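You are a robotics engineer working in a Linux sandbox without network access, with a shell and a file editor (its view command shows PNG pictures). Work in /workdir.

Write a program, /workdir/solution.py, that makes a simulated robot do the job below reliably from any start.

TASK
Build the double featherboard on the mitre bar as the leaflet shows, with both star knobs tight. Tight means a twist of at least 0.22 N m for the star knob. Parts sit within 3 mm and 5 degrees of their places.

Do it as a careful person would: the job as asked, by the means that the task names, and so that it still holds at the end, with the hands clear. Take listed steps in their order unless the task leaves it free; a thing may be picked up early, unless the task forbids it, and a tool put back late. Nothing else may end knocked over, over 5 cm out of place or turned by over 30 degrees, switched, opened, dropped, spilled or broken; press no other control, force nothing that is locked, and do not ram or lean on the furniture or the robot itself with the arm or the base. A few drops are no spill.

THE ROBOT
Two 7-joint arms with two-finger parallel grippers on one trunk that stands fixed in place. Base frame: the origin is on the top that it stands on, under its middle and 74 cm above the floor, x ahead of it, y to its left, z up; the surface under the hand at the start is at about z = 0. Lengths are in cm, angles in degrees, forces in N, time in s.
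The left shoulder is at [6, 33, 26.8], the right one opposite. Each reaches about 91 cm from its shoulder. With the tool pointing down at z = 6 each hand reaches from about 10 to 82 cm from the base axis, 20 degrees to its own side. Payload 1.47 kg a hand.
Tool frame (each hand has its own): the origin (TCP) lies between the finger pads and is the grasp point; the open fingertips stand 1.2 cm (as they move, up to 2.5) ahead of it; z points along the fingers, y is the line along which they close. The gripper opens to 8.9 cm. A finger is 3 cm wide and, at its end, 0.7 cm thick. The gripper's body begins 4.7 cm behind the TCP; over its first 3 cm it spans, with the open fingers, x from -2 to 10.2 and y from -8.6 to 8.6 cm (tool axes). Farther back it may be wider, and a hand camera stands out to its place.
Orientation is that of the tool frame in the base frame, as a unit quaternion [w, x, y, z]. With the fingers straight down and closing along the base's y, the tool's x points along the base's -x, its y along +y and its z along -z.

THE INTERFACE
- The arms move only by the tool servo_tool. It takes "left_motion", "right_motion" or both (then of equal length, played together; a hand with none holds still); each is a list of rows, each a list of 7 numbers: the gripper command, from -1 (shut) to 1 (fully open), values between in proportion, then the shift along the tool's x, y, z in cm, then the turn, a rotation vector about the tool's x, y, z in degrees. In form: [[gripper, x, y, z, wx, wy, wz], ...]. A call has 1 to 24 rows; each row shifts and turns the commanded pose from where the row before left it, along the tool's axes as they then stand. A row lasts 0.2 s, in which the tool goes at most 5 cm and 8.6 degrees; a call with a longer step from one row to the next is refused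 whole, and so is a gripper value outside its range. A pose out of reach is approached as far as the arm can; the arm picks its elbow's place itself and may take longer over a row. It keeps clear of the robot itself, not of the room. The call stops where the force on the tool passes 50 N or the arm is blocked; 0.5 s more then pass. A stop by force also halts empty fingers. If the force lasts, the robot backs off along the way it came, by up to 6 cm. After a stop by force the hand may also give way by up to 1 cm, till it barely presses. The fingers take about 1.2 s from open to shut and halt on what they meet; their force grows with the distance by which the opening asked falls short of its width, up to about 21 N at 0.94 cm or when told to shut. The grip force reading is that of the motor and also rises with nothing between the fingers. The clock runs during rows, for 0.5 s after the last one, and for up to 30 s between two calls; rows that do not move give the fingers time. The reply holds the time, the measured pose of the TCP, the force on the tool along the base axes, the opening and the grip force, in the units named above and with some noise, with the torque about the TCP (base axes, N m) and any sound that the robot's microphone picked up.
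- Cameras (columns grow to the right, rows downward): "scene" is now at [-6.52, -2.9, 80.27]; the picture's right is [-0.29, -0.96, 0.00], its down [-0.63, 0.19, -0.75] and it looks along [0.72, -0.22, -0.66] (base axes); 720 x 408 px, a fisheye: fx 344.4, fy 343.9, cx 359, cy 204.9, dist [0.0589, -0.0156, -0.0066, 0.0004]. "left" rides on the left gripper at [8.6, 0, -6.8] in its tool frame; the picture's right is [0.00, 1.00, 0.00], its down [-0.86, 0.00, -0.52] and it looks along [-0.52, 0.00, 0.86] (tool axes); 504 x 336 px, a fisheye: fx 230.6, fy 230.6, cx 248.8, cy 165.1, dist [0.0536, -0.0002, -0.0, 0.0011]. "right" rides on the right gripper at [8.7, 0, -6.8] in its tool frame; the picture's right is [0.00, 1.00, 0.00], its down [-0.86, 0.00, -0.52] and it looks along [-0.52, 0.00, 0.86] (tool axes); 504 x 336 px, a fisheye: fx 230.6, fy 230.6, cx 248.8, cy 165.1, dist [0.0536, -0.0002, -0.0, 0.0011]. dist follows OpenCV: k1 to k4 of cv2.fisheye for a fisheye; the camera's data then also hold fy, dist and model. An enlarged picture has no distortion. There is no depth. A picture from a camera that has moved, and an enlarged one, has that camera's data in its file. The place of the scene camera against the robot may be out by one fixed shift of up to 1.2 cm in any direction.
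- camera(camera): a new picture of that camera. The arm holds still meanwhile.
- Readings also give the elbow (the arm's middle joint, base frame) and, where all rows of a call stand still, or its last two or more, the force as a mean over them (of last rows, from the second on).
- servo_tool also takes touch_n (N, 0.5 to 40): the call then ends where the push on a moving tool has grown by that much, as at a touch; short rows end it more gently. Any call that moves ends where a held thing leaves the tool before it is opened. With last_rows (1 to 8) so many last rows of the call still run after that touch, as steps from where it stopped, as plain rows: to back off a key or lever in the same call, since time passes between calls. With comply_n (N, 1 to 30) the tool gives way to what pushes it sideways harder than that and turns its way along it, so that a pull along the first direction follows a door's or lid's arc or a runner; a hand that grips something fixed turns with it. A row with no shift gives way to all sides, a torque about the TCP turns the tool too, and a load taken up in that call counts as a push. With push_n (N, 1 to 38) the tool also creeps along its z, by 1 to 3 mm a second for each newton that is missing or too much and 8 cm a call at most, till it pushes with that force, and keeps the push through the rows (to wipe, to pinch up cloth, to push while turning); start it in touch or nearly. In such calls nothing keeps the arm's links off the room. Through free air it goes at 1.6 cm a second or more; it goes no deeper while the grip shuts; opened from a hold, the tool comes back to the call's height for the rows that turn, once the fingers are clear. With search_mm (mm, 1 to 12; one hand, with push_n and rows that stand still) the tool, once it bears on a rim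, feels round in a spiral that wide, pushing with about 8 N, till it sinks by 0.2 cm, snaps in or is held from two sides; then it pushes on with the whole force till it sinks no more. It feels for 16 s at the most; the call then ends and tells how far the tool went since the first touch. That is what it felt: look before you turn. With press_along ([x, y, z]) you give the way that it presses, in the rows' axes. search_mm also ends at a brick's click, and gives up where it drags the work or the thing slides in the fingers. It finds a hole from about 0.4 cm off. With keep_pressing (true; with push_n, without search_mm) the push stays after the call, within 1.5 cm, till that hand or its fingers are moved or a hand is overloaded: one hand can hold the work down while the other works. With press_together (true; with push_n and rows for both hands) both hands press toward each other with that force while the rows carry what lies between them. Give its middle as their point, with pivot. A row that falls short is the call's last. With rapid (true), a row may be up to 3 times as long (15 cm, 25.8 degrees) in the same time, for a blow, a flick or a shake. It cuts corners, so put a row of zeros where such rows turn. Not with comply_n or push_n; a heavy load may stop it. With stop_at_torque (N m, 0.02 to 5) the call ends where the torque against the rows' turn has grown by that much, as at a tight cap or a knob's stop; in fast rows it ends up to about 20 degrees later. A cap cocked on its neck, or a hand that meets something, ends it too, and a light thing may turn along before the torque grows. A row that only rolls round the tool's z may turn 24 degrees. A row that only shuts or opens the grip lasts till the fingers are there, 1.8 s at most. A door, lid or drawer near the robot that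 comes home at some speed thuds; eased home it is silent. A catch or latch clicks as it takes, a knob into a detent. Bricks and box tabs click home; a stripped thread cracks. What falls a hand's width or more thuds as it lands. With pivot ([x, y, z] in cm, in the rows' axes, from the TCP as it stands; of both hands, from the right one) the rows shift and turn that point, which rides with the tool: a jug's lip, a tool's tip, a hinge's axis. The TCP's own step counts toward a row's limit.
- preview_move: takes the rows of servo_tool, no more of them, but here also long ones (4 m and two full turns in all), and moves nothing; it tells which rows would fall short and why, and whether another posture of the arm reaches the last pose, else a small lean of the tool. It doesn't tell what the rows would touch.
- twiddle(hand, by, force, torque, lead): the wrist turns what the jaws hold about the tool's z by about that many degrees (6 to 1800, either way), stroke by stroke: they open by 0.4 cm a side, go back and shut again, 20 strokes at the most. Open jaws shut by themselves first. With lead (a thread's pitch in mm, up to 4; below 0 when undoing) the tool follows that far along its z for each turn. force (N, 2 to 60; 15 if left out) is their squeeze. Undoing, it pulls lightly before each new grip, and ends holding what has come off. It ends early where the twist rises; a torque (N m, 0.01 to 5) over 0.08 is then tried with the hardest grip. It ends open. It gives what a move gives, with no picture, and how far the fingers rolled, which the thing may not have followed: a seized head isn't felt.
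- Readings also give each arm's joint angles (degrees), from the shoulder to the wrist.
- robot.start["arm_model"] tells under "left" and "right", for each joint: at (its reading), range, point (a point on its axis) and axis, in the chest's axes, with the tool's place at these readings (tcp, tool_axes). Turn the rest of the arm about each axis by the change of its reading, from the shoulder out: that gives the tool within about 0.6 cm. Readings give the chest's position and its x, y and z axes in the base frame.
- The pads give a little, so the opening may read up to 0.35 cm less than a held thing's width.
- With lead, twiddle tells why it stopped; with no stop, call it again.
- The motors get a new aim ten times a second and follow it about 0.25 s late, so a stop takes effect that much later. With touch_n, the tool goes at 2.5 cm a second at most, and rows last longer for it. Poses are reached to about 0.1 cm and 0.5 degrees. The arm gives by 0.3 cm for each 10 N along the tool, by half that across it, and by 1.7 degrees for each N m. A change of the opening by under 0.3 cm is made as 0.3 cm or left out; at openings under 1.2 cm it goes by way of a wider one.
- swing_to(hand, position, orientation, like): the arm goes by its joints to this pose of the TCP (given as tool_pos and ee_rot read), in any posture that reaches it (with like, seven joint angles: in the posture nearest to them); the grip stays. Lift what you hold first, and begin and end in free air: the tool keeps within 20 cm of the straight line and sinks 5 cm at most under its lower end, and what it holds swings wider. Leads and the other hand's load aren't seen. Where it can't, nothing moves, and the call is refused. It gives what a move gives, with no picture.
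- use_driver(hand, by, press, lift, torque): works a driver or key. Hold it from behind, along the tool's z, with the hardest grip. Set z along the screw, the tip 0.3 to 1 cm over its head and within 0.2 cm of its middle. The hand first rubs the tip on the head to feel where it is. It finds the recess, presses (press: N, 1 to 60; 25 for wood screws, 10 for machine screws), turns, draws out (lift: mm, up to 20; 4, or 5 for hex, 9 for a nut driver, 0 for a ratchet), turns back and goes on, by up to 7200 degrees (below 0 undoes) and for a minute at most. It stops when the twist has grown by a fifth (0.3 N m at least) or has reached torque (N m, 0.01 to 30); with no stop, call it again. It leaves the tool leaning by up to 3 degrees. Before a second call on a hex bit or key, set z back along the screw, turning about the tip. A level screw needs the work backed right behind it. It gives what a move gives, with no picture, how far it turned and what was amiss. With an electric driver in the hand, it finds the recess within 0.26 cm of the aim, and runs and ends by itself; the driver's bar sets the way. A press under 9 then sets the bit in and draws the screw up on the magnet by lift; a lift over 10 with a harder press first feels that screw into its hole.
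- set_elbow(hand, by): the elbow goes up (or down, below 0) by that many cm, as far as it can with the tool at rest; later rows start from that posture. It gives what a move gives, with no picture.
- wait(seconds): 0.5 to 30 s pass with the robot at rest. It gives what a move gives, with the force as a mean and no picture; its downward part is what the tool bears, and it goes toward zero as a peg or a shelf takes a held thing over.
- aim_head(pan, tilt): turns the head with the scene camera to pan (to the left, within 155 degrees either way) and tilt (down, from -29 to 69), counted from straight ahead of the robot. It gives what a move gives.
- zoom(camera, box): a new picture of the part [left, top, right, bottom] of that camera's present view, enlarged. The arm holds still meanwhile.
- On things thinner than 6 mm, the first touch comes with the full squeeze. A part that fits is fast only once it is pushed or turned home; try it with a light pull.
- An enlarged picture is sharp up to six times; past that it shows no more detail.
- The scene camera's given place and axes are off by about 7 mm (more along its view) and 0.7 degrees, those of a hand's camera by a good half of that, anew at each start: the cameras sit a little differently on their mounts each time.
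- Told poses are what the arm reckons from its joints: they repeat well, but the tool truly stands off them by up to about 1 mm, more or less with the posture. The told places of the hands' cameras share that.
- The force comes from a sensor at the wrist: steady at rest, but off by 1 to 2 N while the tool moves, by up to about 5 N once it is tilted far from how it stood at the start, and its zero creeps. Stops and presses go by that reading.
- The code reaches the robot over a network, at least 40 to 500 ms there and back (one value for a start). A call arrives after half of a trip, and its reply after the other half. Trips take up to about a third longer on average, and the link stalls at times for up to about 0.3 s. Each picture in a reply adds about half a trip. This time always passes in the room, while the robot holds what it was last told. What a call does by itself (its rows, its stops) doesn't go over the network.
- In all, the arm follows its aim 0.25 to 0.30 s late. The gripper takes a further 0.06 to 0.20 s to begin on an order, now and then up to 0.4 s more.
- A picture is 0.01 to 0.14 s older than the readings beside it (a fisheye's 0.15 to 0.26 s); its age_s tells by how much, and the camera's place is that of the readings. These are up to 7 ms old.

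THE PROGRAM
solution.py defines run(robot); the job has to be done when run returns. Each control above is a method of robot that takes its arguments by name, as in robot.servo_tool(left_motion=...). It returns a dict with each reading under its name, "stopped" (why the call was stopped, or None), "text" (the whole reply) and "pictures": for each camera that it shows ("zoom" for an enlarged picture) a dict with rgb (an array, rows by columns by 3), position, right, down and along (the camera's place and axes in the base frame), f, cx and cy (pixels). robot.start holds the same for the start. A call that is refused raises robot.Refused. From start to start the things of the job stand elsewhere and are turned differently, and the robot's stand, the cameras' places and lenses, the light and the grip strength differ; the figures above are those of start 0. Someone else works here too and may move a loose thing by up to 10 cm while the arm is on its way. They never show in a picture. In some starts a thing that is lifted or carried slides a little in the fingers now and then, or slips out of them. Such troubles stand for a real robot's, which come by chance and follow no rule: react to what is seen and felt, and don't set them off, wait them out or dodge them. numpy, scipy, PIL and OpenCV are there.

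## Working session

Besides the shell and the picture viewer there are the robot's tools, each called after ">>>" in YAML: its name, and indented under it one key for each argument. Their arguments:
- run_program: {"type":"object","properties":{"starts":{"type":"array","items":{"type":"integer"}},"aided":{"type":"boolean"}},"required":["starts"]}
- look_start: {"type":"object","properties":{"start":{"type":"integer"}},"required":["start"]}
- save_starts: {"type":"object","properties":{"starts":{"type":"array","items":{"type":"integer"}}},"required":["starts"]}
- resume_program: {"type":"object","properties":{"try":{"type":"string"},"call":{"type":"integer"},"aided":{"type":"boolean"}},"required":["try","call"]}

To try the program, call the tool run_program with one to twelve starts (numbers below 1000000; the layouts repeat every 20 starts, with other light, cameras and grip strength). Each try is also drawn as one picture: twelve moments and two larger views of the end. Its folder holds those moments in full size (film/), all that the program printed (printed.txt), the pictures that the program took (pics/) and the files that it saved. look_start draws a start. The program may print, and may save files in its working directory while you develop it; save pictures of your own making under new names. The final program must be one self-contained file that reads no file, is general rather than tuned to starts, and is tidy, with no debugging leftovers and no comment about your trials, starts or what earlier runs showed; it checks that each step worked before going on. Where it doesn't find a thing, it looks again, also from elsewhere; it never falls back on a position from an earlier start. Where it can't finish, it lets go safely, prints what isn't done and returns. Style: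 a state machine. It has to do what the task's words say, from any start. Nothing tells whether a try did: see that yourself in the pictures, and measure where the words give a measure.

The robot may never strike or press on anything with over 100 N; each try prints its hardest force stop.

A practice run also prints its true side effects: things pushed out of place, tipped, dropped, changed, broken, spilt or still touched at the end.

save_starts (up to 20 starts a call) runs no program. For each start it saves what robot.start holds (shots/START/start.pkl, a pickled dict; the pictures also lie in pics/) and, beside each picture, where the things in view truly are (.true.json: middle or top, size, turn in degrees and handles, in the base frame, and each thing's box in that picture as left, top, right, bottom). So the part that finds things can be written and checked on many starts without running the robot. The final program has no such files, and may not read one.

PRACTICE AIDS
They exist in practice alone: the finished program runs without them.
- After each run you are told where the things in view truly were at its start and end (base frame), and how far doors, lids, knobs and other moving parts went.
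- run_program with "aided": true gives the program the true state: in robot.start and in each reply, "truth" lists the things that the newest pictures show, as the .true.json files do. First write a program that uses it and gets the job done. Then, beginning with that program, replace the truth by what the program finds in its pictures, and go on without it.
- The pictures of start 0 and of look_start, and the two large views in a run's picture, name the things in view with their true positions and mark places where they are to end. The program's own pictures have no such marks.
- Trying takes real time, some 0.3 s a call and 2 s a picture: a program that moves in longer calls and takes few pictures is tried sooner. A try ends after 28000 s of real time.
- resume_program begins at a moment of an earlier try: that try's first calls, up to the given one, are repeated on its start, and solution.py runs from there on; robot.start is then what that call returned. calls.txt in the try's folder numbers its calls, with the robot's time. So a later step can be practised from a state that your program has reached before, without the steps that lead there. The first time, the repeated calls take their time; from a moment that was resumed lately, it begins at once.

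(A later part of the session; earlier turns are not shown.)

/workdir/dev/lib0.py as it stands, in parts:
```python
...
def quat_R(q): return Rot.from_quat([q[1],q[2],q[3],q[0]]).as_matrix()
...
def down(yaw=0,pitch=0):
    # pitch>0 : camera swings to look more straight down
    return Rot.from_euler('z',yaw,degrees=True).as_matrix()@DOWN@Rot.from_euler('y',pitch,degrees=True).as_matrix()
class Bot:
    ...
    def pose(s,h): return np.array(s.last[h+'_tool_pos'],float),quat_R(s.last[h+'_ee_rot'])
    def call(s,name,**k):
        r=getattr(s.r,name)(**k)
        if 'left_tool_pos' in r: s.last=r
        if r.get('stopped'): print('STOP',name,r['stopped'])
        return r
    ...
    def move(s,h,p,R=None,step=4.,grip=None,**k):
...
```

>>> run_program:
  starts: [0]
  aided: true

```text
start 0: the program ran to its end; ended at 27 s after 20 calls; force stops 0; side effects: none; picture: runs/003_start0/film.png
truly, at the start (base frame, cm): walnut comb middle [41.7, 26.3, 2.8], turned -86.0 degrees; maple comb middle [41.7, -22.8, 2.8], turned -93.0 degrees; clamp strap middle [40.5, 2.0, 3.2], turned -90.0 degrees; spacer middle [31.5, 22.0, 3.1], turned -90.0 degrees; thick washer middle [25.0, 22.0, 3.3], turned -90.0 degrees; spacer middle [31.5, 28.0, 3.1], turned -90.0 degrees; thick washer middle [25.0, 28.0, 3.3], turned -90.0 degrees; star knob middle [29.5, -18.0, 3.4], turned -90.0 degrees; star knob middle [29.5, -25.5, 3.4], turned -90.0 degrees; mitre bar middle [28.5, 2.0, 6.1], turned -90.0 degrees; featherboard kit board middle [34.5, 2.0, 1.8], turned -90.0 degrees; featherboard leaflet middle [63.6, 7.9, 13.3], turned -88.0 degrees
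truly, at the end (base frame, cm): walnut comb middle [41.7, 26.3, 2.8], turned -86.0 degrees; maple comb middle [41.7, -22.8, 2.8], turned -93.0 degrees; clamp strap middle [40.5, 2.0, 3.2], turned -90.0 degrees; spacer middle [31.5, 22.0, 3.1], turned -90.0 degrees; thick washer middle [25.0, 22.0, 3.3], turned -90.0 degrees; spacer middle [31.5, 28.0, 3.1], turned -90.0 degrees; thick washer middle [25.0, 28.0, 3.3], turned -90.0 degrees; star knob middle [29.5, -18.0, 3.4], turned -90.0 degrees; star knob middle [29.5, -25.5, 3.4], turned -90.0 degrees; mitre bar middle [28.5, 2.0, 6.1], turned -90.0 degrees; featherboard kit board middle [34.5, 2.0, 1.8], turned -90.0 degrees; featherboard leaflet middle [63.6, 7.9, 13.3], turned -88.0 degrees
t_finger_force: 0.0
left_joint angles: [-37.4, -16.0, 22.5, 124.9, 6.5, 70.1, 162.2]
left_elbow: [4.5, 29.31, 56.32]
right_tool_pos: [34.96, -35.05, 30.0]
right_ee_rot: [0.0, 0.0, 1.0, 0.002]
right_ft_force: [0.0, -0.2, -0.1]
right_wrist_torque: [0.03, 0.01, 0.0]
right_gripper_width: 8.87
right_finger_force: 0.1
right_joint angles: [26.4, -41.1, -22.1, 137.3, -14.2, 81.9, -168.6]
right_elbow: [-7.1, -41.7, 52.08]
right joints allow a turn about the tool's z of: [360.0, -80.0]
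chest position: [-0.01, -0.0, 26.8]
chest axes: [[1.0, -0.0001, 0.0], [0.0001, 1.0, 0.0], [0.0, 0.0, 1.0]]
head pan, tilt: [-17.0, 41.5]
dict_keys(['stopped', 'text', 't', 'left_tool_pos', 'left_ee_rot', 'left_ft_force', 'left_wrist_torque', 'left_gripper_width', 'left_finger_force', 'left_joint angles', 'left_elbow', 'right_tool_pos', 'right_ee_rot', 'right_ft_force', 'right_wrist_torque', 'right_gripper_width', 'right_finger_force', 'right_joint angles', 'right_elbow', "right joints allow a turn about the tool's z of", 'chest position', 'chest axes', 'head pan, tilt', 'truth', 'pictures']) dict_keys([])
t: 6.0
left_tool_pos: [35.07, 40.06, 30.05]
left_ee_rot: [0.0, -0.001, 1.0, 0.0]
left_ft_force: [-0.1, -0.2, 0.1]
left_wrist_torque: [0.02, -0.02, 0.0]
left_gripper_width: 8.87
left_finger_force: 0.1
left_joint angles: [-35.4, -37.4, 16.1, 136.4, 9.9, 80.1, 155.9]
left_elbow: [-4.39, 23.8, 53.2]
right_tool_pos: [34.99, -35.0, 30.01]
right_ee_rot: [-0.001, 0.0, 1.0, 0.001]
right_ft_force: [-0.1, -0.1, 0.0]
right_wrist_torque: [0.02, 0.0, 0.0]
right_gripper_width: 8.87
right_finger_force: 0.1
right_joint angles: [26.4, -41.0, -22.0, 137.3, -14.2, 81.9, -168.5]
right_elbow: [-7.01, -41.71, 52.11]
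chest position: [-0.01, -0.0, 26.8]
chest axes: [[1.0, 0.0, 0.0], [0.0, 1.0, 0.0], [0.0, 0.0, 1.0]]
head pan, tilt: [8.0, 45.0]
taken dict_keys(['stopped', 'text', 'taken', 'truth', 'pictures'])
3.87 times; it has an f, cx and cy of its own {'position': array([-6.53,  1.34, 79.67]), 'right': array([ 0.1401, -0.9901,  0.    ]), 'down': array([-0.7001, -0.0991, -0.7071]), 'along': array([ 0.7002,  0.0991, -0.7071]), 'f': 1334.1, 'cx': 355.7, 'cy': 380.1, 'age_s': 0.23, 'rgb': (720, 720, 3)}
1.28 times; it has an f, cx and cy of its own {'position': array([34.28,  7.93, 27.45]), 'right': array([ 2.4e-03,  1.0e+00, -9.0e-04]), 'down': array([ 5.529e-01, -6.000e-04,  8.332e-01]), 'along': array([ 0.8332, -0.0025, -0.5529]), 'f': 296.0, 'cx': 249.1, 'cy': 333.0, 'age_s': 0.172, 'rgb': (504, 504, 3)}
```

```bash
cd /workdir/runs/003_start0; ls . pics film; cat calls.txt | cut -c1-200
```

```text
.:
calls.txt
film
film.png
pics
printed.txt
solution.py

film:
00_0s.png
01_6s.png
02_6s.png
03_6s.png
04_6s.png
05_13s.png
06_13s.png
07_19s.png
08_19s.png
09_24s.png
10_24s.png
11_27s.png

pics:
000_left.json
000_left.png
000_right.json
000_right.png
000_scene.json
000_scene.png
005_scene.json
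005_scene.png
006_zoom.json
006_zoom.png
008_right.json
008_right.png
009_zoom.json
009_zoom.png
012_right.json
012_right.png
014_right.json
014_right.png
017_right.json
017_right.png
019_right.json
019_right.png
022_left.json
022_left.png
024_left.json
024_left.png
1 2.4 s servo_tool
2 4.5 s servo_tool
3 6.0 s aim_head
4 6.2 s camera
5 6.4 s zoom
6 10.4 s servo_tool
7 10.6 s camera
8 10.9 s zoom
9 13.5 s servo_tool
10 13.9 s camera
11 16.3 s servo_tool
12 16.4 s camera
13 18.8 s servo_tool
14 18.9 s camera
15 21.1 s servo_tool
16 21.3 s camera
17 24.3 s servo_tool
18 24.5 s camera
19 26.2 s servo_tool
20 26.4 s camera
```

View /workdir/runs/003_start0/pics/006_zoom.png

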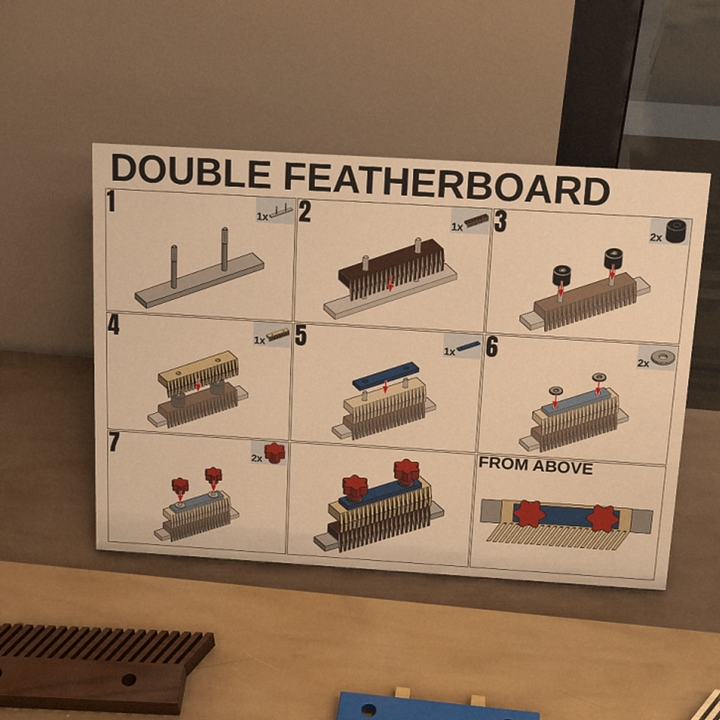

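View /workdir/runs/003_start0/pics/009_zoom.png

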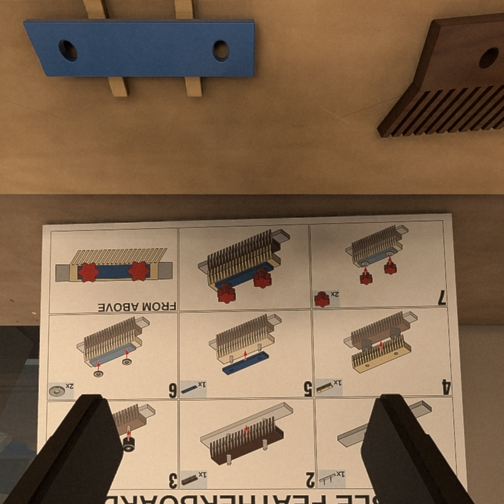

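```bash
cd /workdir; cat > dev/sheet.py <<'EOF'
import sys
from PIL import Image, ImageDraw
out=sys.argv[1]; cols=int(sys.argv[2]); sc=float(sys.argv[3]); fs=sys.argv[4:]
ims=[Image.open(f).convert('RGB') for f in fs]
ims=[i.resize((int(i.width*sc),int(i.height*sc)),Image.LANCZOS) for i in ims]
w=max(i.width for i in ims);h=max(i.height for i in ims)
W=Image.new('RGB',(w*cols,h*((len(ims)+cols-1)//cols)))
for k,(i,f) in enumerate(zip(ims,fs)):
    ImageDraw.Draw(i).text((3,3),'/'.join(f.split('/')[-3:]).replace('pics/',''),fill=(0,255,0))
    W.paste(i,((k%cols)*w,(k//cols)*h))
W.save(out)
EOF
cd runs/003_start0/pics; python3 /workdir/dev/sheet.py /workdir/pics/a.png 2 1.5 012_right.png 014_right.png 017_right.png 019_right.png 022_left.png 024_left.png
```

```text
(no output)
```

View /workdir/pics/a.png

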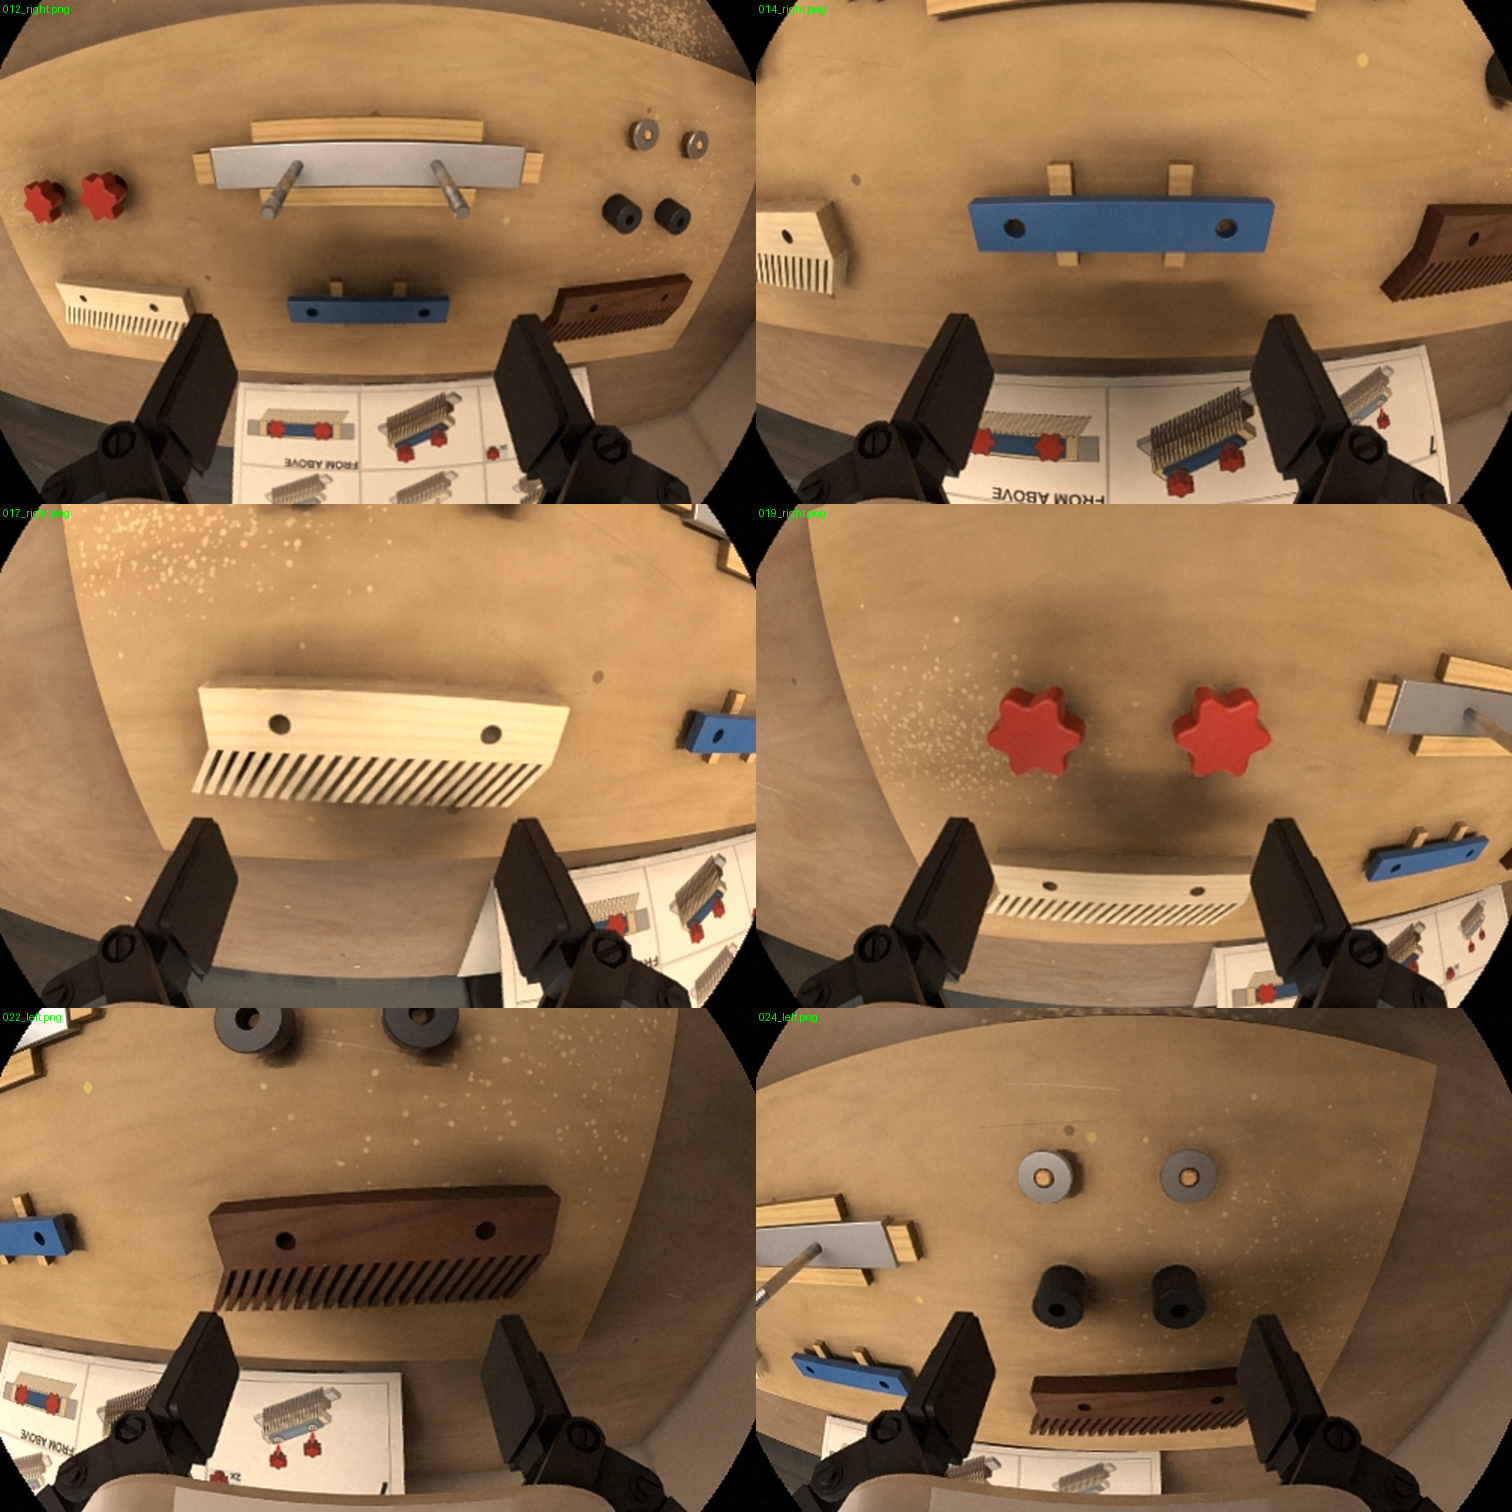

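```bash
cd /workdir && cat >> dev/lib0.py <<'EOF'
def mount(robot,h):
    s=robot.start; p=np.array(s[h+'_tool_pos']); R=quat_R(s[h+'_ee_rot']); c=s['pictures'][h]
    return R.T@(c['position']-p), R.T@np.array([c['right'],c['down'],c['along']]).T, c
def fish(c,v):
    r=np.hypot(v[0],v[1]); th=np.arctan2(r,v[2]); k=c['dist']
    td=th*(1+k[0]*th**2+k[1]*th**4+k[2]*th**6+k[3]*th**8)
    return np.array([c['cx']+c['f']*td*v[0]/max(r,1e-9),c['cy']+c['fy']*td*v[1]/max(r,1e-9)])
def zoom_at(b,h,P,half,m):
    t,Rc,c=m; p,R=b.pose(h)
    v=(R@Rc).T@(np.array(P)-(p+R@t)); u=fish(c,v); s=c['f']*half/np.linalg.norm(v)
    box=[max(0,u[0]-s),max(0,u[1]-s),min(504,u[0]+s),min(336,u[1]+s)]
    r=b.r.zoom(camera=h,box=[int(round(x)) for x in box]); print(h,P,box,r['text'])
    return r
def cam_to(b,h,P,d,R,m):
    t,Rc,c=m
    C=np.array(P)-d*(R@Rc)[:,2]
    return b.move(h,C-R@t,R)
EOF
cat dev/lib0.py > solution.py; cat >> solution.py <<'EOF'
def run(robot):
    b=Bot(robot); mr=mount(robot,'right'); ml=mount(robot,'left')
    print(mr[:2],ml[:2])
    b.move('right',[35,-35,30],down())
    b.move('left',[35,40,30],down())
    r=b.call('aim_head',pan=8,tilt=45)
    for box in ([300,165,360,225],[345,165,405,225],[300,200,360,260],[345,200,405,260],[385,200,445,260]):
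        robot.zoom(camera='scene',box=box)
    h='right'
    cam_to(b,h,[28.5,-2.5,8],16,down(0,-20),mr)
    zoom_at(b,h,[28.5,-2.5,6.5],5,mr)
    zoom_at(b,h,[28.5,-2.5,9.5],2,mr)
    zoom_at(b,h,[28.5,6.5,6.5],5,mr)
    cam_to(b,h,[29.5,-18,4],14,down(0,-20),mr)
    zoom_at(b,h,[29.5,-18,3.5],3,mr)
    b.move(h,[35,-20,22],down())
    Rt=down(0,31.2)
    cam_to(b,h,[29.5,-18,4.8],16,Rt,mr)
    zoom_at(b,h,[29.5,-18,4.8],3,mr)
    cam_to(b,h,[41.7,-22.8,3.6],20,Rt,mr)
    zoom_at(b,h,[41.7,-22.8,3.6],10,mr)
    zoom_at(b,h,[41.7,-28,3.6],5,mr)
    zoom_at(b,h,[41.7,-18,3.6],5,mr)
    cam_to(b,h,[40.5,2,3.6],20,Rt,mr)
    zoom_at(b,h,[40.5,2,3.6],7.5,mr)
    cam_to(b,h,[28.5,2,3],22,Rt,mr)
    zoom_at(b,h,[28.5,2,3],12.5,mr)
    b.move(h,[35,-20,25],down())
    h='left'
    cam_to(b,h,[25,22,3.5],14,down(0,-20),ml)
    zoom_at(b,h,[25,22,3.5],2.5,ml)
    zoom_at(b,h,[31.5,22,3.5],2.5,ml)
    b.move(h,[33,24,22],down())
    cam_to(b,h,[25,22,3.5],16,Rt,ml)
    zoom_at(b,h,[25,22,3.5],2.5,ml)
    cam_to(b,h,[31.5,22,4.2],16,Rt,ml)
    zoom_at(b,h,[31.5,22,4.2],2.5,ml)
    cam_to(b,h,[41.7,26.3,3.6],20,Rt,ml)
    zoom_at(b,h,[41.7,26.3,3.6],10,ml)
    b.move(h,[35,30,25],down())
EOF
```

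```text
(no output)
```

>>> run_program:
  starts: [0]
  aided: true

```text
start 0: the program ran to its end; ended at 36 s after 37 calls; force stops 0; side effects: none; picture: runs/004_start0/film.png
truly, at the start (base frame, cm): walnut comb middle [41.7, 26.3, 2.8], turned -86.0 degrees; maple comb middle [41.7, -22.8, 2.8], turned -93.0 degrees; clamp strap middle [40.5, 2.0, 3.2], turned -90.0 degrees; spacer middle [31.5, 22.0, 3.1], turned -90.0 degrees; thick washer middle [25.0, 22.0, 3.3], turned -90.0 degrees; spacer middle [31.5, 28.0, 3.1], turned -90.0 degrees; thick washer middle [25.0, 28.0, 3.3], turned -90.0 degrees; star knob middle [29.5, -18.0, 3.4], turned -90.0 degrees; star knob middle [29.5, -25.5, 3.4], turned -90.0 degrees; mitre bar middle [28.5, 2.0, 6.1], turned -90.0 degrees; featherboard kit board middle [34.5, 2.0, 1.8], turned -90.0 degrees; featherboard leaflet middle [63.6, 7.9, 13.3], turned -88.0 degrees
truly, at the end (base frame, cm): walnut comb middle [41.7, 26.3, 2.8], turned -86.0 degrees; maple comb middle [41.7, -22.8, 2.8], turned -93.0 degrees; clamp strap middle [40.5, 2.0, 3.2], turned -90.0 degrees; spacer middle [31.5, 22.0, 3.1], turned -90.0 degrees; thick washer middle [25.0, 22.0, 3.3], turned -90.0 degrees; spacer middle [31.5, 28.0, 3.1], turned -90.0 degrees; thick washer middle [25.0, 28.0, 3.3], turned -90.0 degrees; star knob middle [29.5, -18.0, 3.4], turned -90.0 degrees; star knob middle [29.5, -25.5, 3.4], turned -90.0 degrees; mitre bar middle [28.5, 2.0, 6.1], turned -90.0 degrees; featherboard kit board middle [34.5, 2.0, 1.8], turned -90.0 degrees; featherboard leaflet middle [63.6, 7.9, 13.3], turned -88.0 degrees
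304.623091605762), np.float64(90.26170934575521), np.float64(425.62312580753854), np.float64(211.2617435475317)] 3.07 times; it has an f, cx and cy of its own
right [29.5, -18, 3.5] [np.float64(199.1581064019308), np.float64(110.2508755067877), np.float64(296.0850315642958), np.float64(207.1778006691527)] 5.05 times; it has an f, cx and cy of its own
right [29.5, -18, 4.8] [np.float64(205.4765282268079), np.float64(122.32830474171821), np.float64(292.49799012786406), np.float64(209.3497666427744)] 5.68 times; it has an f, cx and cy of its own
right [41.7, -22.8, 3.6] [np.float64(134.46840915276724), np.float64(50.05983076553724), np.float64(363.86784138746907), np.float64(279.45926300023905)] 1.88 times; it has an f, cx and cy of its own
right [41.7, -28, 3.6] [np.float64(134.95699664520544), np.float64(109.26017541148352), np.float64(246.12486555906844), np.float64(220.42804432534652)] 4.14 times; it has an f, cx and cy of its own
right [41.7, -18, 3.6] [np.float64(247.59229142724269), np.float64(108.96744099053792), np.float64(359.0421858678478), np.float64(220.4173354311431)] 4.17 times; it has an f, cx and cy of its own
right [40.5, 2, 3.6] [np.float64(162.4305033092367), np.float64(78.01027269941243), np.float64(336.3854655855095), np.float64(251.96523497568523)] 2.66 times; it has an f, cx and cy of its own
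right [28.5, 2, 3] [np.float64(116.60059107080588), np.float64(32.441950920018286), np.float64(380.17736882463794), np.float64(296.0187286738503)] 1.55 times; it has an f, cx and cy of its own
left [25, 22, 3.5] [np.float64(143.1414490171046), np.float64(49.093771349830845), np.float64(202.4559200814213), np.float64(108.40824241414752)] 6.72 times; it has an f, cx and cy of its own
left [31.5, 22, 3.5] [np.float64(160.40839849689138), np.float64(116.11436400892352), np.float64(211.35183005542132), np.float64(167.05779556745344)] 8.15 times; it has an f, cx and cy of its own
left [25, 22, 3.5] [np.float64(212.1205975422073), np.float64(131.65538161559004), np.float64(284.0762915780717), np.float64(203.61107565145437)] 6.90 times; it has an f, cx and cy of its own
left [31.5, 22, 4.2] [np.float64(212.90443754394056), np.float64(127.6442256601674), np.float64(284.91260861745565), np.float64(199.65239673368248)] 6.90 times; it has an f, cx and cy of its own
left [41.7, 26.3, 3.6] [np.float64(133.17263231118852), np.float64(50.862165582671665), np.float64(363.1782052315267), np.float64(280.86773850300983)] 1.88 times; it has an f, cx and cy of its own
```

```bash
cd /workdir/runs/004_start0; ls pics; head -20 printed.txt | cut -c1-250; cd pics; F=($(ls *zoom.png)); python3 /workdir/dev/sheet.py /workdir/pics/a.png 3 0.8 ${F[@]:0:5}; python3 /workdir/dev/sheet.py /workdir/pics/b.png 4 1 ${F[@]:5}
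```

```text
000_left.json
000_left.png
000_right.json
000_right.png
000_scene.json
000_scene.png
005_zoom.json
005_zoom.png
006_zoom.json
006_zoom.png
007_zoom.json
007_zoom.png
008_zoom.json
008_zoom.png
009_zoom.json
009_zoom.png
011_zoom.json
011_zoom.png
012_zoom.json
012_zoom.png
013_zoom.json
013_zoom.png
016_zoom.json
016_zoom.png
020_zoom.json
020_zoom.png
022_zoom.json
022_zoom.png
023_zoom.json
023_zoom.png
024_zoom.json
024_zoom.png
026_zoom.json
026_zoom.png
029_zoom.json
029_zoom.png
032_zoom.json
032_zoom.png
033_zoom.json
033_zoom.png
037_zoom.json
037_zoom.png
039_zoom.json
039_zoom.png
041_zoom.json
041_zoom.png
(array([ 8.75741006e+00,  3.70503147e-03, -6.83503147e+00]), array([[-6.98394408e-04, -8.55334346e-01, -5.18125468e-01],
       [ 1.00000080e+00, -2.67172964e-04, -9.12734236e-04],
       [ 5.97204014e-04, -5.18127036e-01,  8.55334236e-01]])) (array([ 8.7002026, -0.0925998, -6.82     ]), array([[-1.09999980e-03, -8.56300887e-01, -5.16498167e-01],
       [ 9.99999800e-01, -4.12600887e-04, -1.43299817e-03],
       [ 1.00000000e-03, -5.16500000e-01,  8.56300000e-01]]))
right [28.5, -2.5, 6.5] [np.float64(181.39065381860127), np.float64(80.70269750462053), np.float64(318.7707462087198), np.float64(218.0827898947391)] 3.42 times; it has an f, cx and cy of its own
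right [28.5, -2.5, 9.5] [np.float64(219.13519020369756), np.float64(152.778044676164), np.float64(280.9520944775345), np.float64(214.59494895000094)] 7.98 times; it has an f, cx and cy of its own
right [28.5, 6.5, 6.5] [np.float64(304.623091605762), np.float64(90.26170934575521), np.float64(425.62312580753854), np.float64(211.2617435475317)] 3.07 times; it has an f, cx and cy of its own
right [29.5, -18, 3.5] [np.float64(199.1581064019308), np.float64(110.2508755067877), np.float64(296.0850315642958), np.float64(207.1778006691527)] 5.05 times; it has an f, cx and cy of its own
right [29.5, -18, 4.8] [np.float64(205.4765282268079), np.float64(122.32830474171821), np.float64(292.49799012786406), np.float64(209.3497666427744)] 5.68 times; it has an f, cx and cy of its own
right [41.7, -22.8, 3.6] [np.float64(134.46840915276724), np.float64(50.05983076553724), np.float64(363.86784138746907), np.float64(279.45926300023905)] 1.88 times; it has an f, cx and cy of its own
right [41.7, -28, 3.6] [np.float64(134.95699664520544), np.float64(109.26017541148352), np.float64(246.12486555906844), np.float64(220.42804432534652)] 4.14 times; it has an f, cx and cy of its own
right [41.7, -18, 3.6] [np.float64(247.59229142724269), np.float64(108.96744099053792), np.float64(359.0421858678478), np.float64(220.4173354311431)] 4.17 times; it has an f, cx and cy of its own
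right [40.5, 2, 3.6] [np.float64(162.4305033092367), np.float64(78.01027269941243), np.float64(336.3854655855095), np.float64(251.96523497568523)] 2.66 times; it has an f, cx and cy of its own
right [28.5, 2, 3] [np.float64(116.60059107080588), np.float64(32.441950920018286), np.float64(380.17736882463794), np.float64(296.0187286738503)] 1.55 times; it has an f, cx and cy of its own
left [25, 22, 3.5] [np.float64(143.1414490171046), np.float64(49.093771349830845), np.float64(202.4559200814213), np.float64(108.40824241414752)] 6.72 times; it has an f, cx and cy of its own
left [31.5, 22, 3.5] [np.float64(160.40839849689138), np.float64(116.11436400892352), np.float64(211.35183005542132), np.float64(167.05779556745344)] 8.15 times; it has an f, cx and cy of its own
left [25, 22, 3.5] [np.float64(212.1205975422073), np.float64(131.65538161559004), np.float64(284.0762915780717), np.float64(203.61107565145437)] 6.90 times; it has an f, cx and cy of its own
left [31.5, 22, 4.2] [np.float64(212.90443754394056), np.float64(127.6442256601674), np.float64(284.91260861745565), np.float64(199.65239673368248)] 6.90 times; it has an f, cx and cy of its own
left [41.7, 26.3, 3.6] [np.float64(133.17263231118852), np.float64(50.862165582671665), np.float64(363.1782052315267), np.float64(280.86773850300983)] 1.88 times; it has an f, cx and cy of its own
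```

View /workdir/pics/a.png

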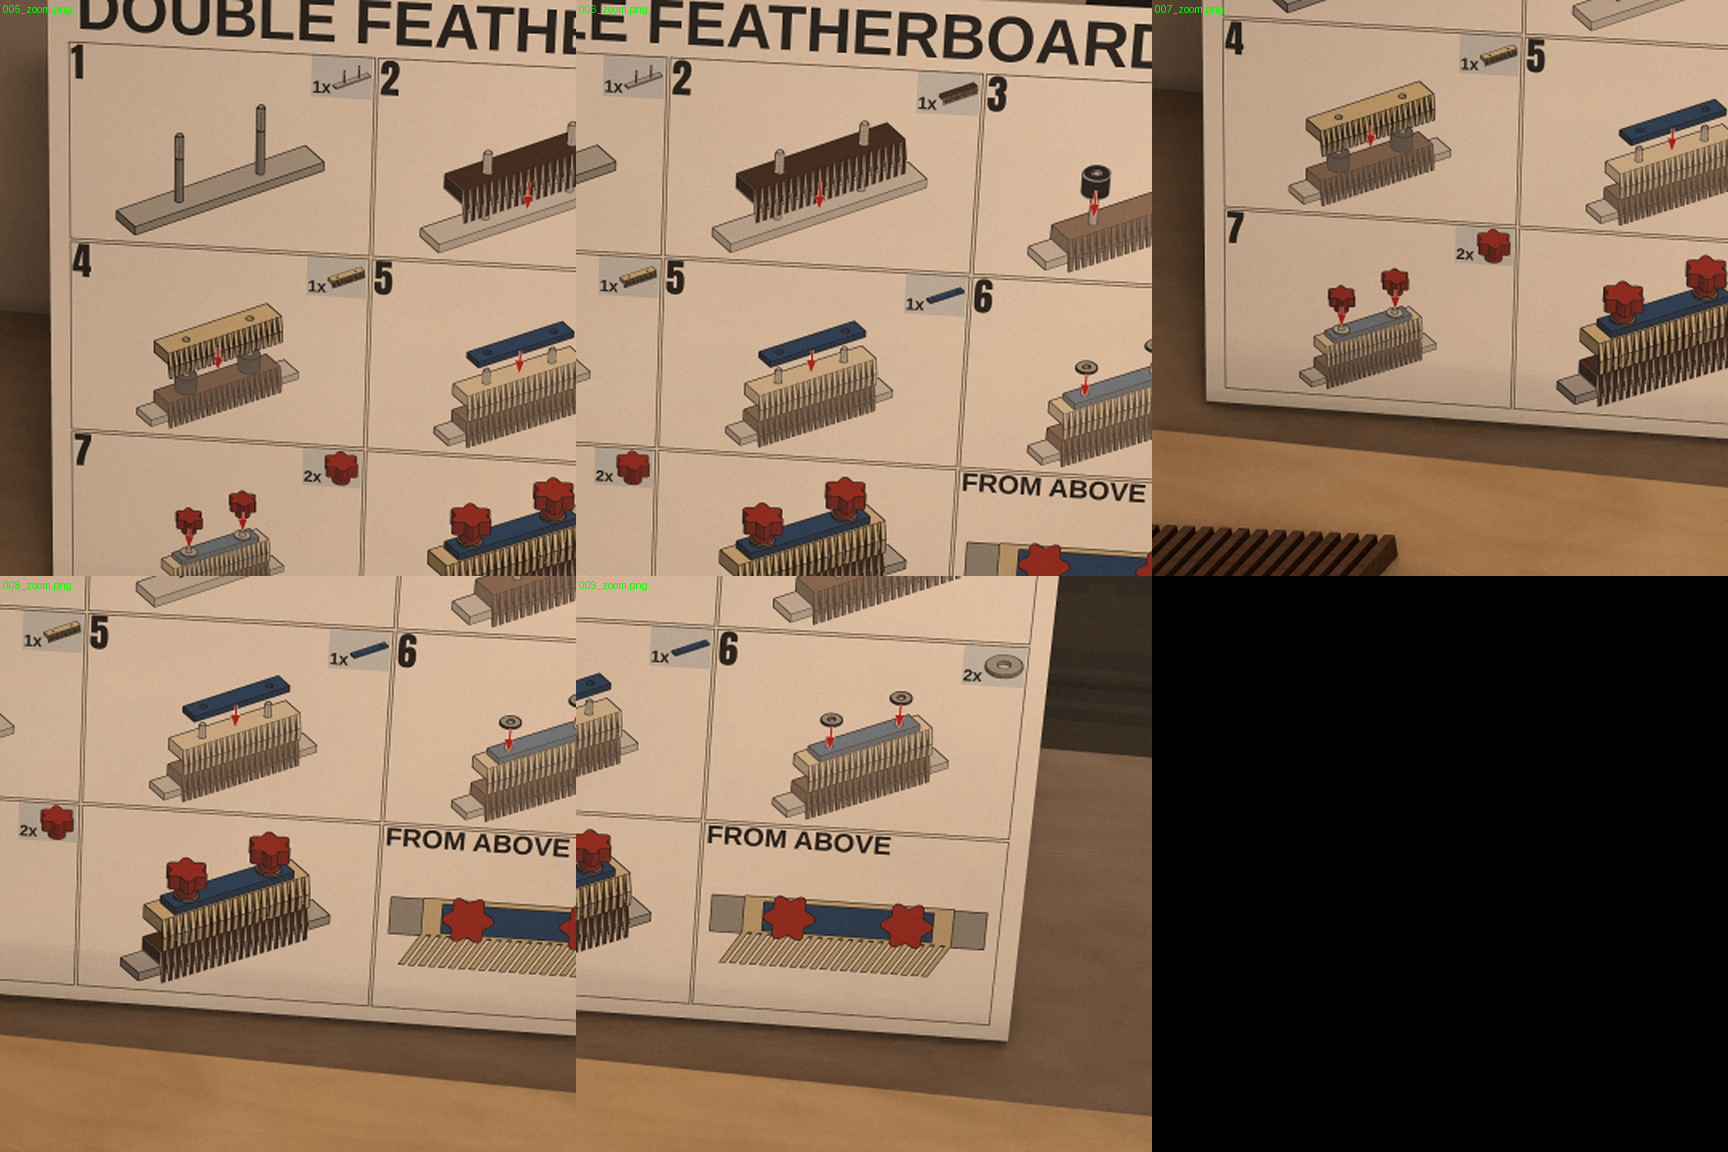

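View /workdir/pics/b.png

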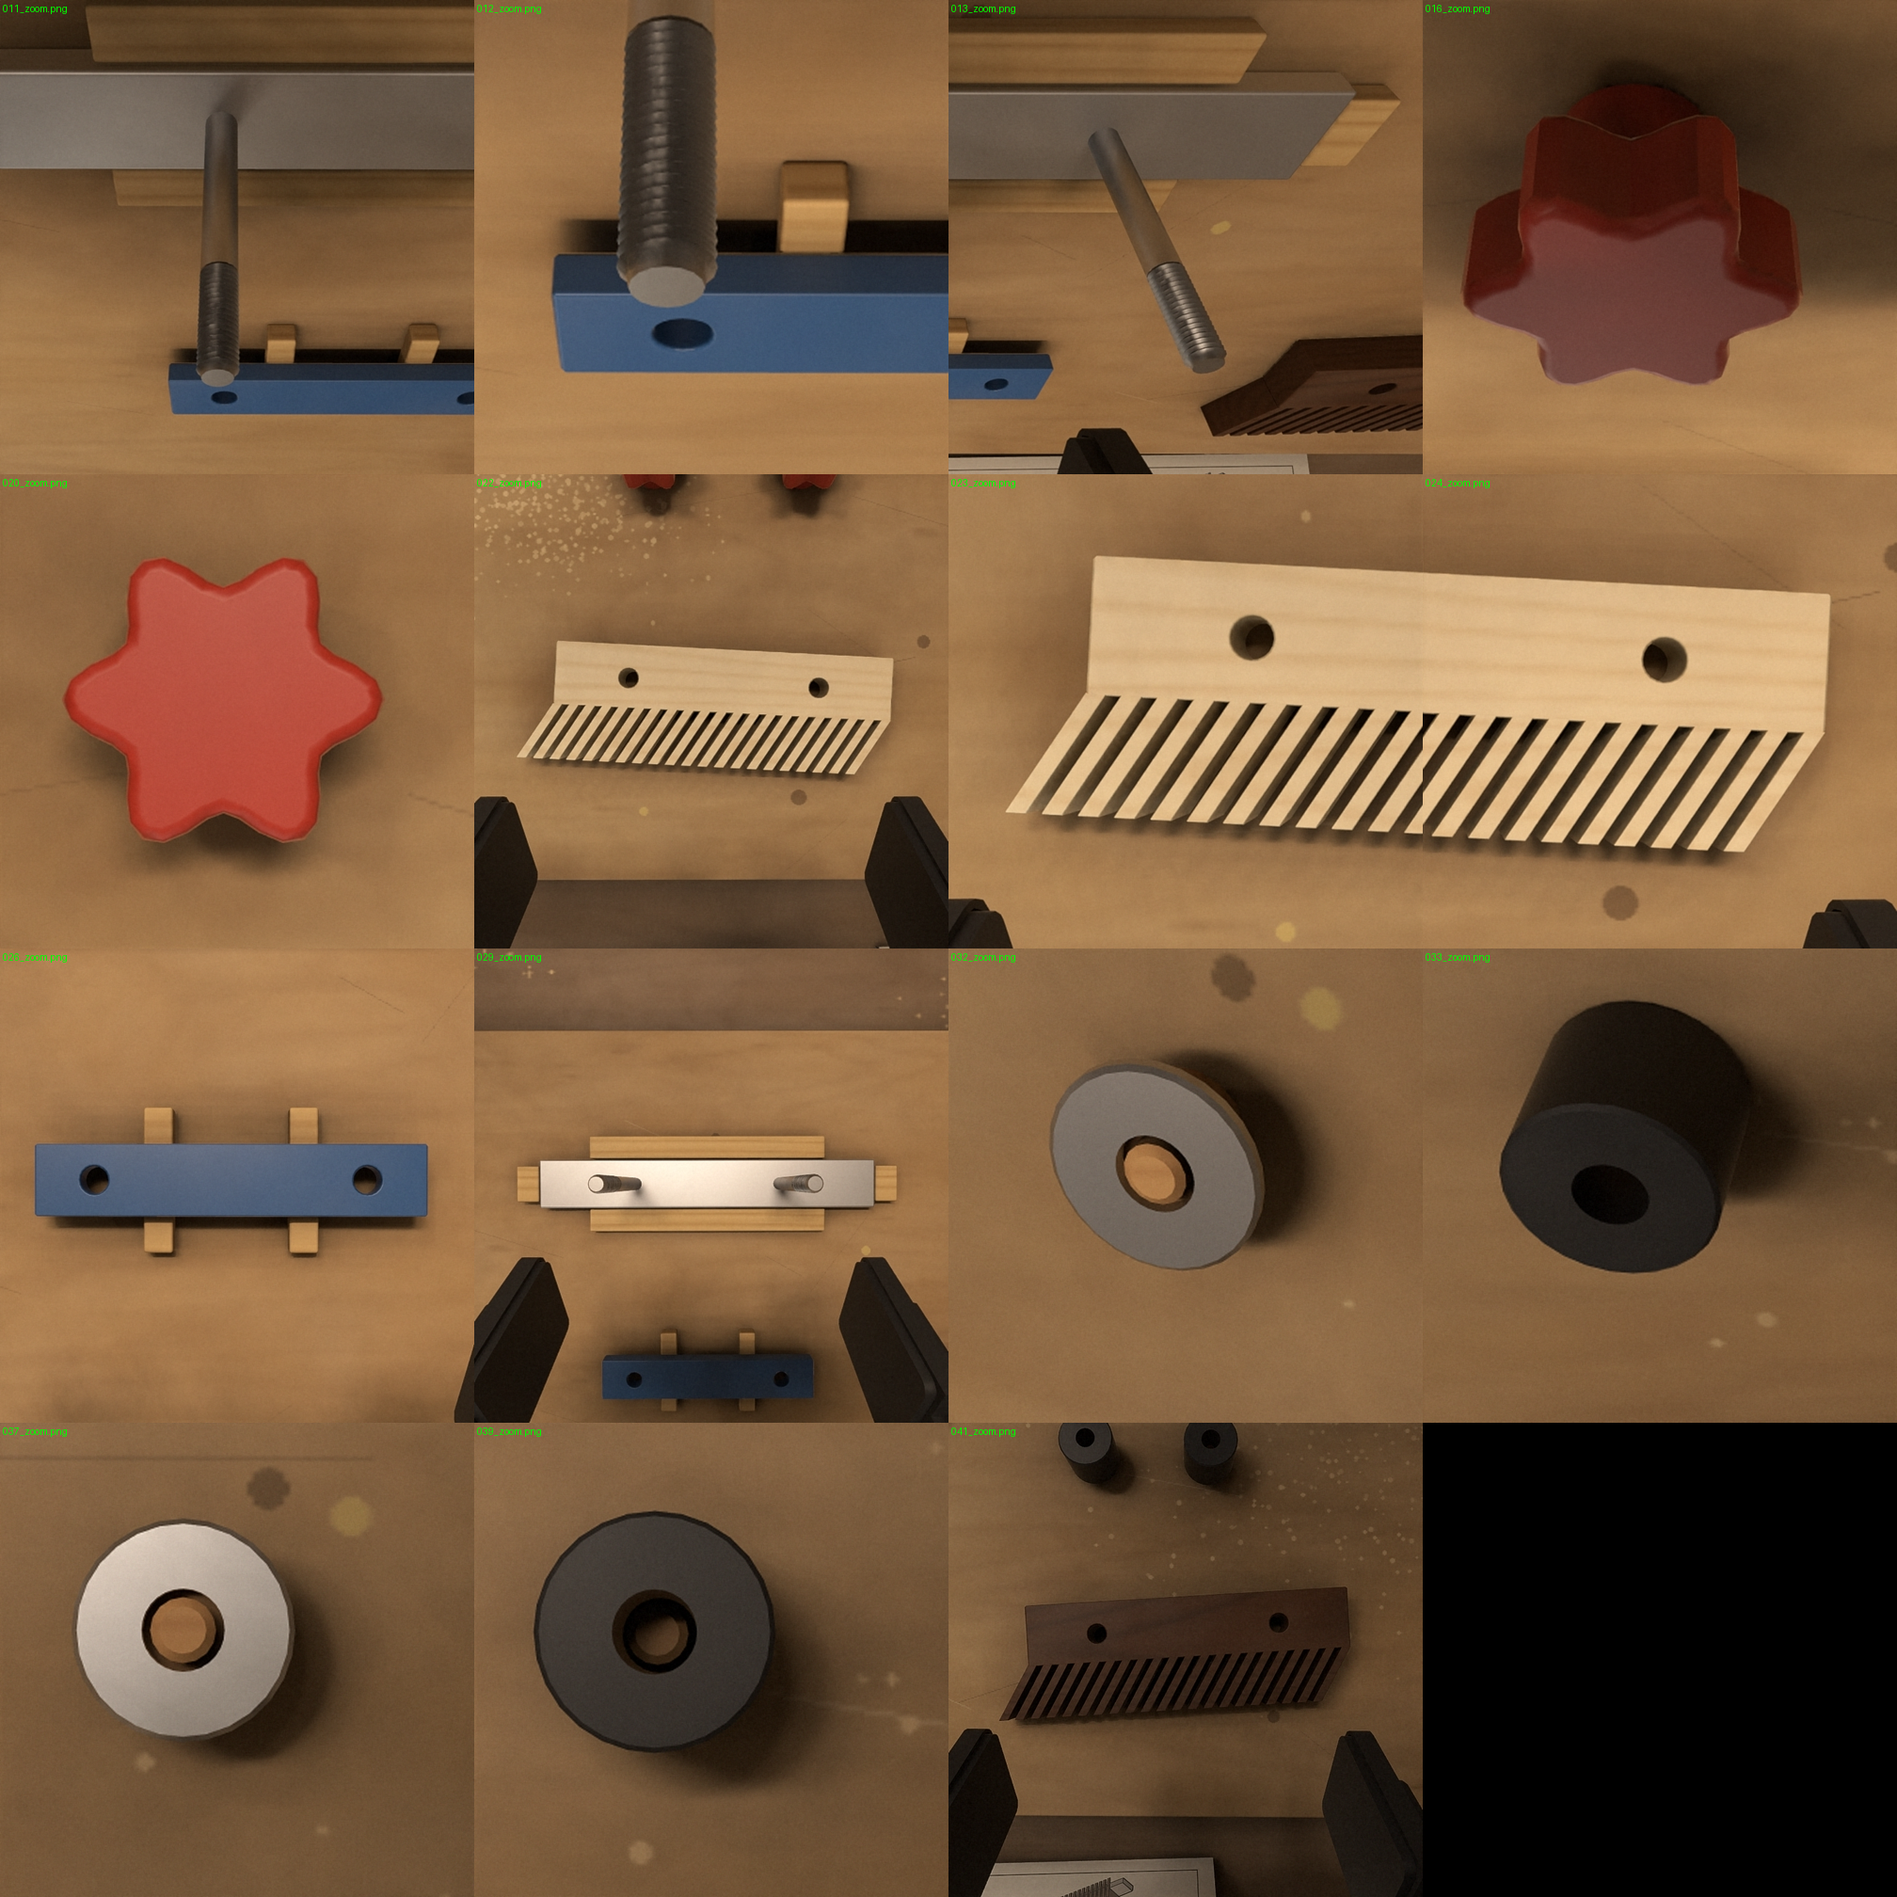

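```bash
cd /workdir
cat dev/lib0.py > solution.py; cat >> solution.py <<'EOF'
def show(b,h,tag):
    r=b.last
    print(tag,r['t'],r[h+'_tool_pos'],r[h+'_ee_rot'],'F',r[h+'_ft_force'],'w',r[h+'_gripper_width'],r[h+'_finger_force'],r[h+'_joint angles'],r[h+'_elbow'],r['stopped'])
def run(robot):
    b=Bot(robot); mr=mount(robot,'right'); ml=mount(robot,'left')
    b.move('right',[35,-20,25],down(-90)); show(b,'right','a')
    b.move('left',[35,28,28],down(-90)); show(b,'left','a')
    b.move('left',[35,28,28],down(-180)); show(b,'left','a')
    b.move('left',[35,28,28],down(-270)); show(b,'left','a')
    h='right'
    b.move(h,[33,-12,7],down(-90)); show(b,h,'b')
    b.move(h,[35,-11.5,7],down(-90)); show(b,h,'b')
    for g in (1,0.6,0.25,0,-0.2,-0.45,-1):
        b.move(h,[35,-11.5,5.2],down(-90),grip=g)
        b.call('servo_tool',right_motion=[[g,0,0,0,0,0,0]]*4); show(b,h,'open %g'%g)
        if g in (1,-0.45): robot.camera(camera='right')
        r=b.call('servo_tool',right_motion=[[g,0,0,0.1,0,0,0]]*24,touch_n=2); show(b,h,'touch')
        if g==1: print(r['text'])
        b.call('servo_tool',right_motion=[[g,0,0,0,0,0,0]]*3); show(b,h,'still')
        b.call('servo_tool',right_motion=[[g,0,0,0.1,0,0,0]]*1); show(b,h,'+1mm')
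        b.call('servo_tool',right_motion=[[g,0,0,0.1,0,0,0]]*1); show(b,h,'+1mm')
        b.call('servo_tool',right_motion=[[g,0,0,-1,0,0,0]]*1); show(b,h,'-10mm')
    b.move(h,[35,-11.5,15],down(-90),grip=0.25)
    r=b.call('aim_head',pan=-14,tilt=58)
    robot.zoom(camera='scene',box=[310,130,410,260])
    r=b.call('aim_head',pan=30,tilt=50)
    robot.camera(camera='scene')
    for i in range(3):
        b.call('servo_tool',right_motion=[[.25,0.03,0,0,0,0,0]]); show(b,h,'x+.3mm')
    for i in range(3):
        b.call('servo_tool',right_motion=[[.25,0,0,0,0,0,0]]*2); show(b,h,'0')
    b.call('servo_tool',right_motion=[[.25,0,0,-4,0,0,0]]*2); show(b,h,'up8')
    for i in range(3):
        b.call('servo_tool',right_motion=[[.25,0,0,0,0,0,0]]*2); show(b,h,'0')
EOF
```

```text
(no output)
```

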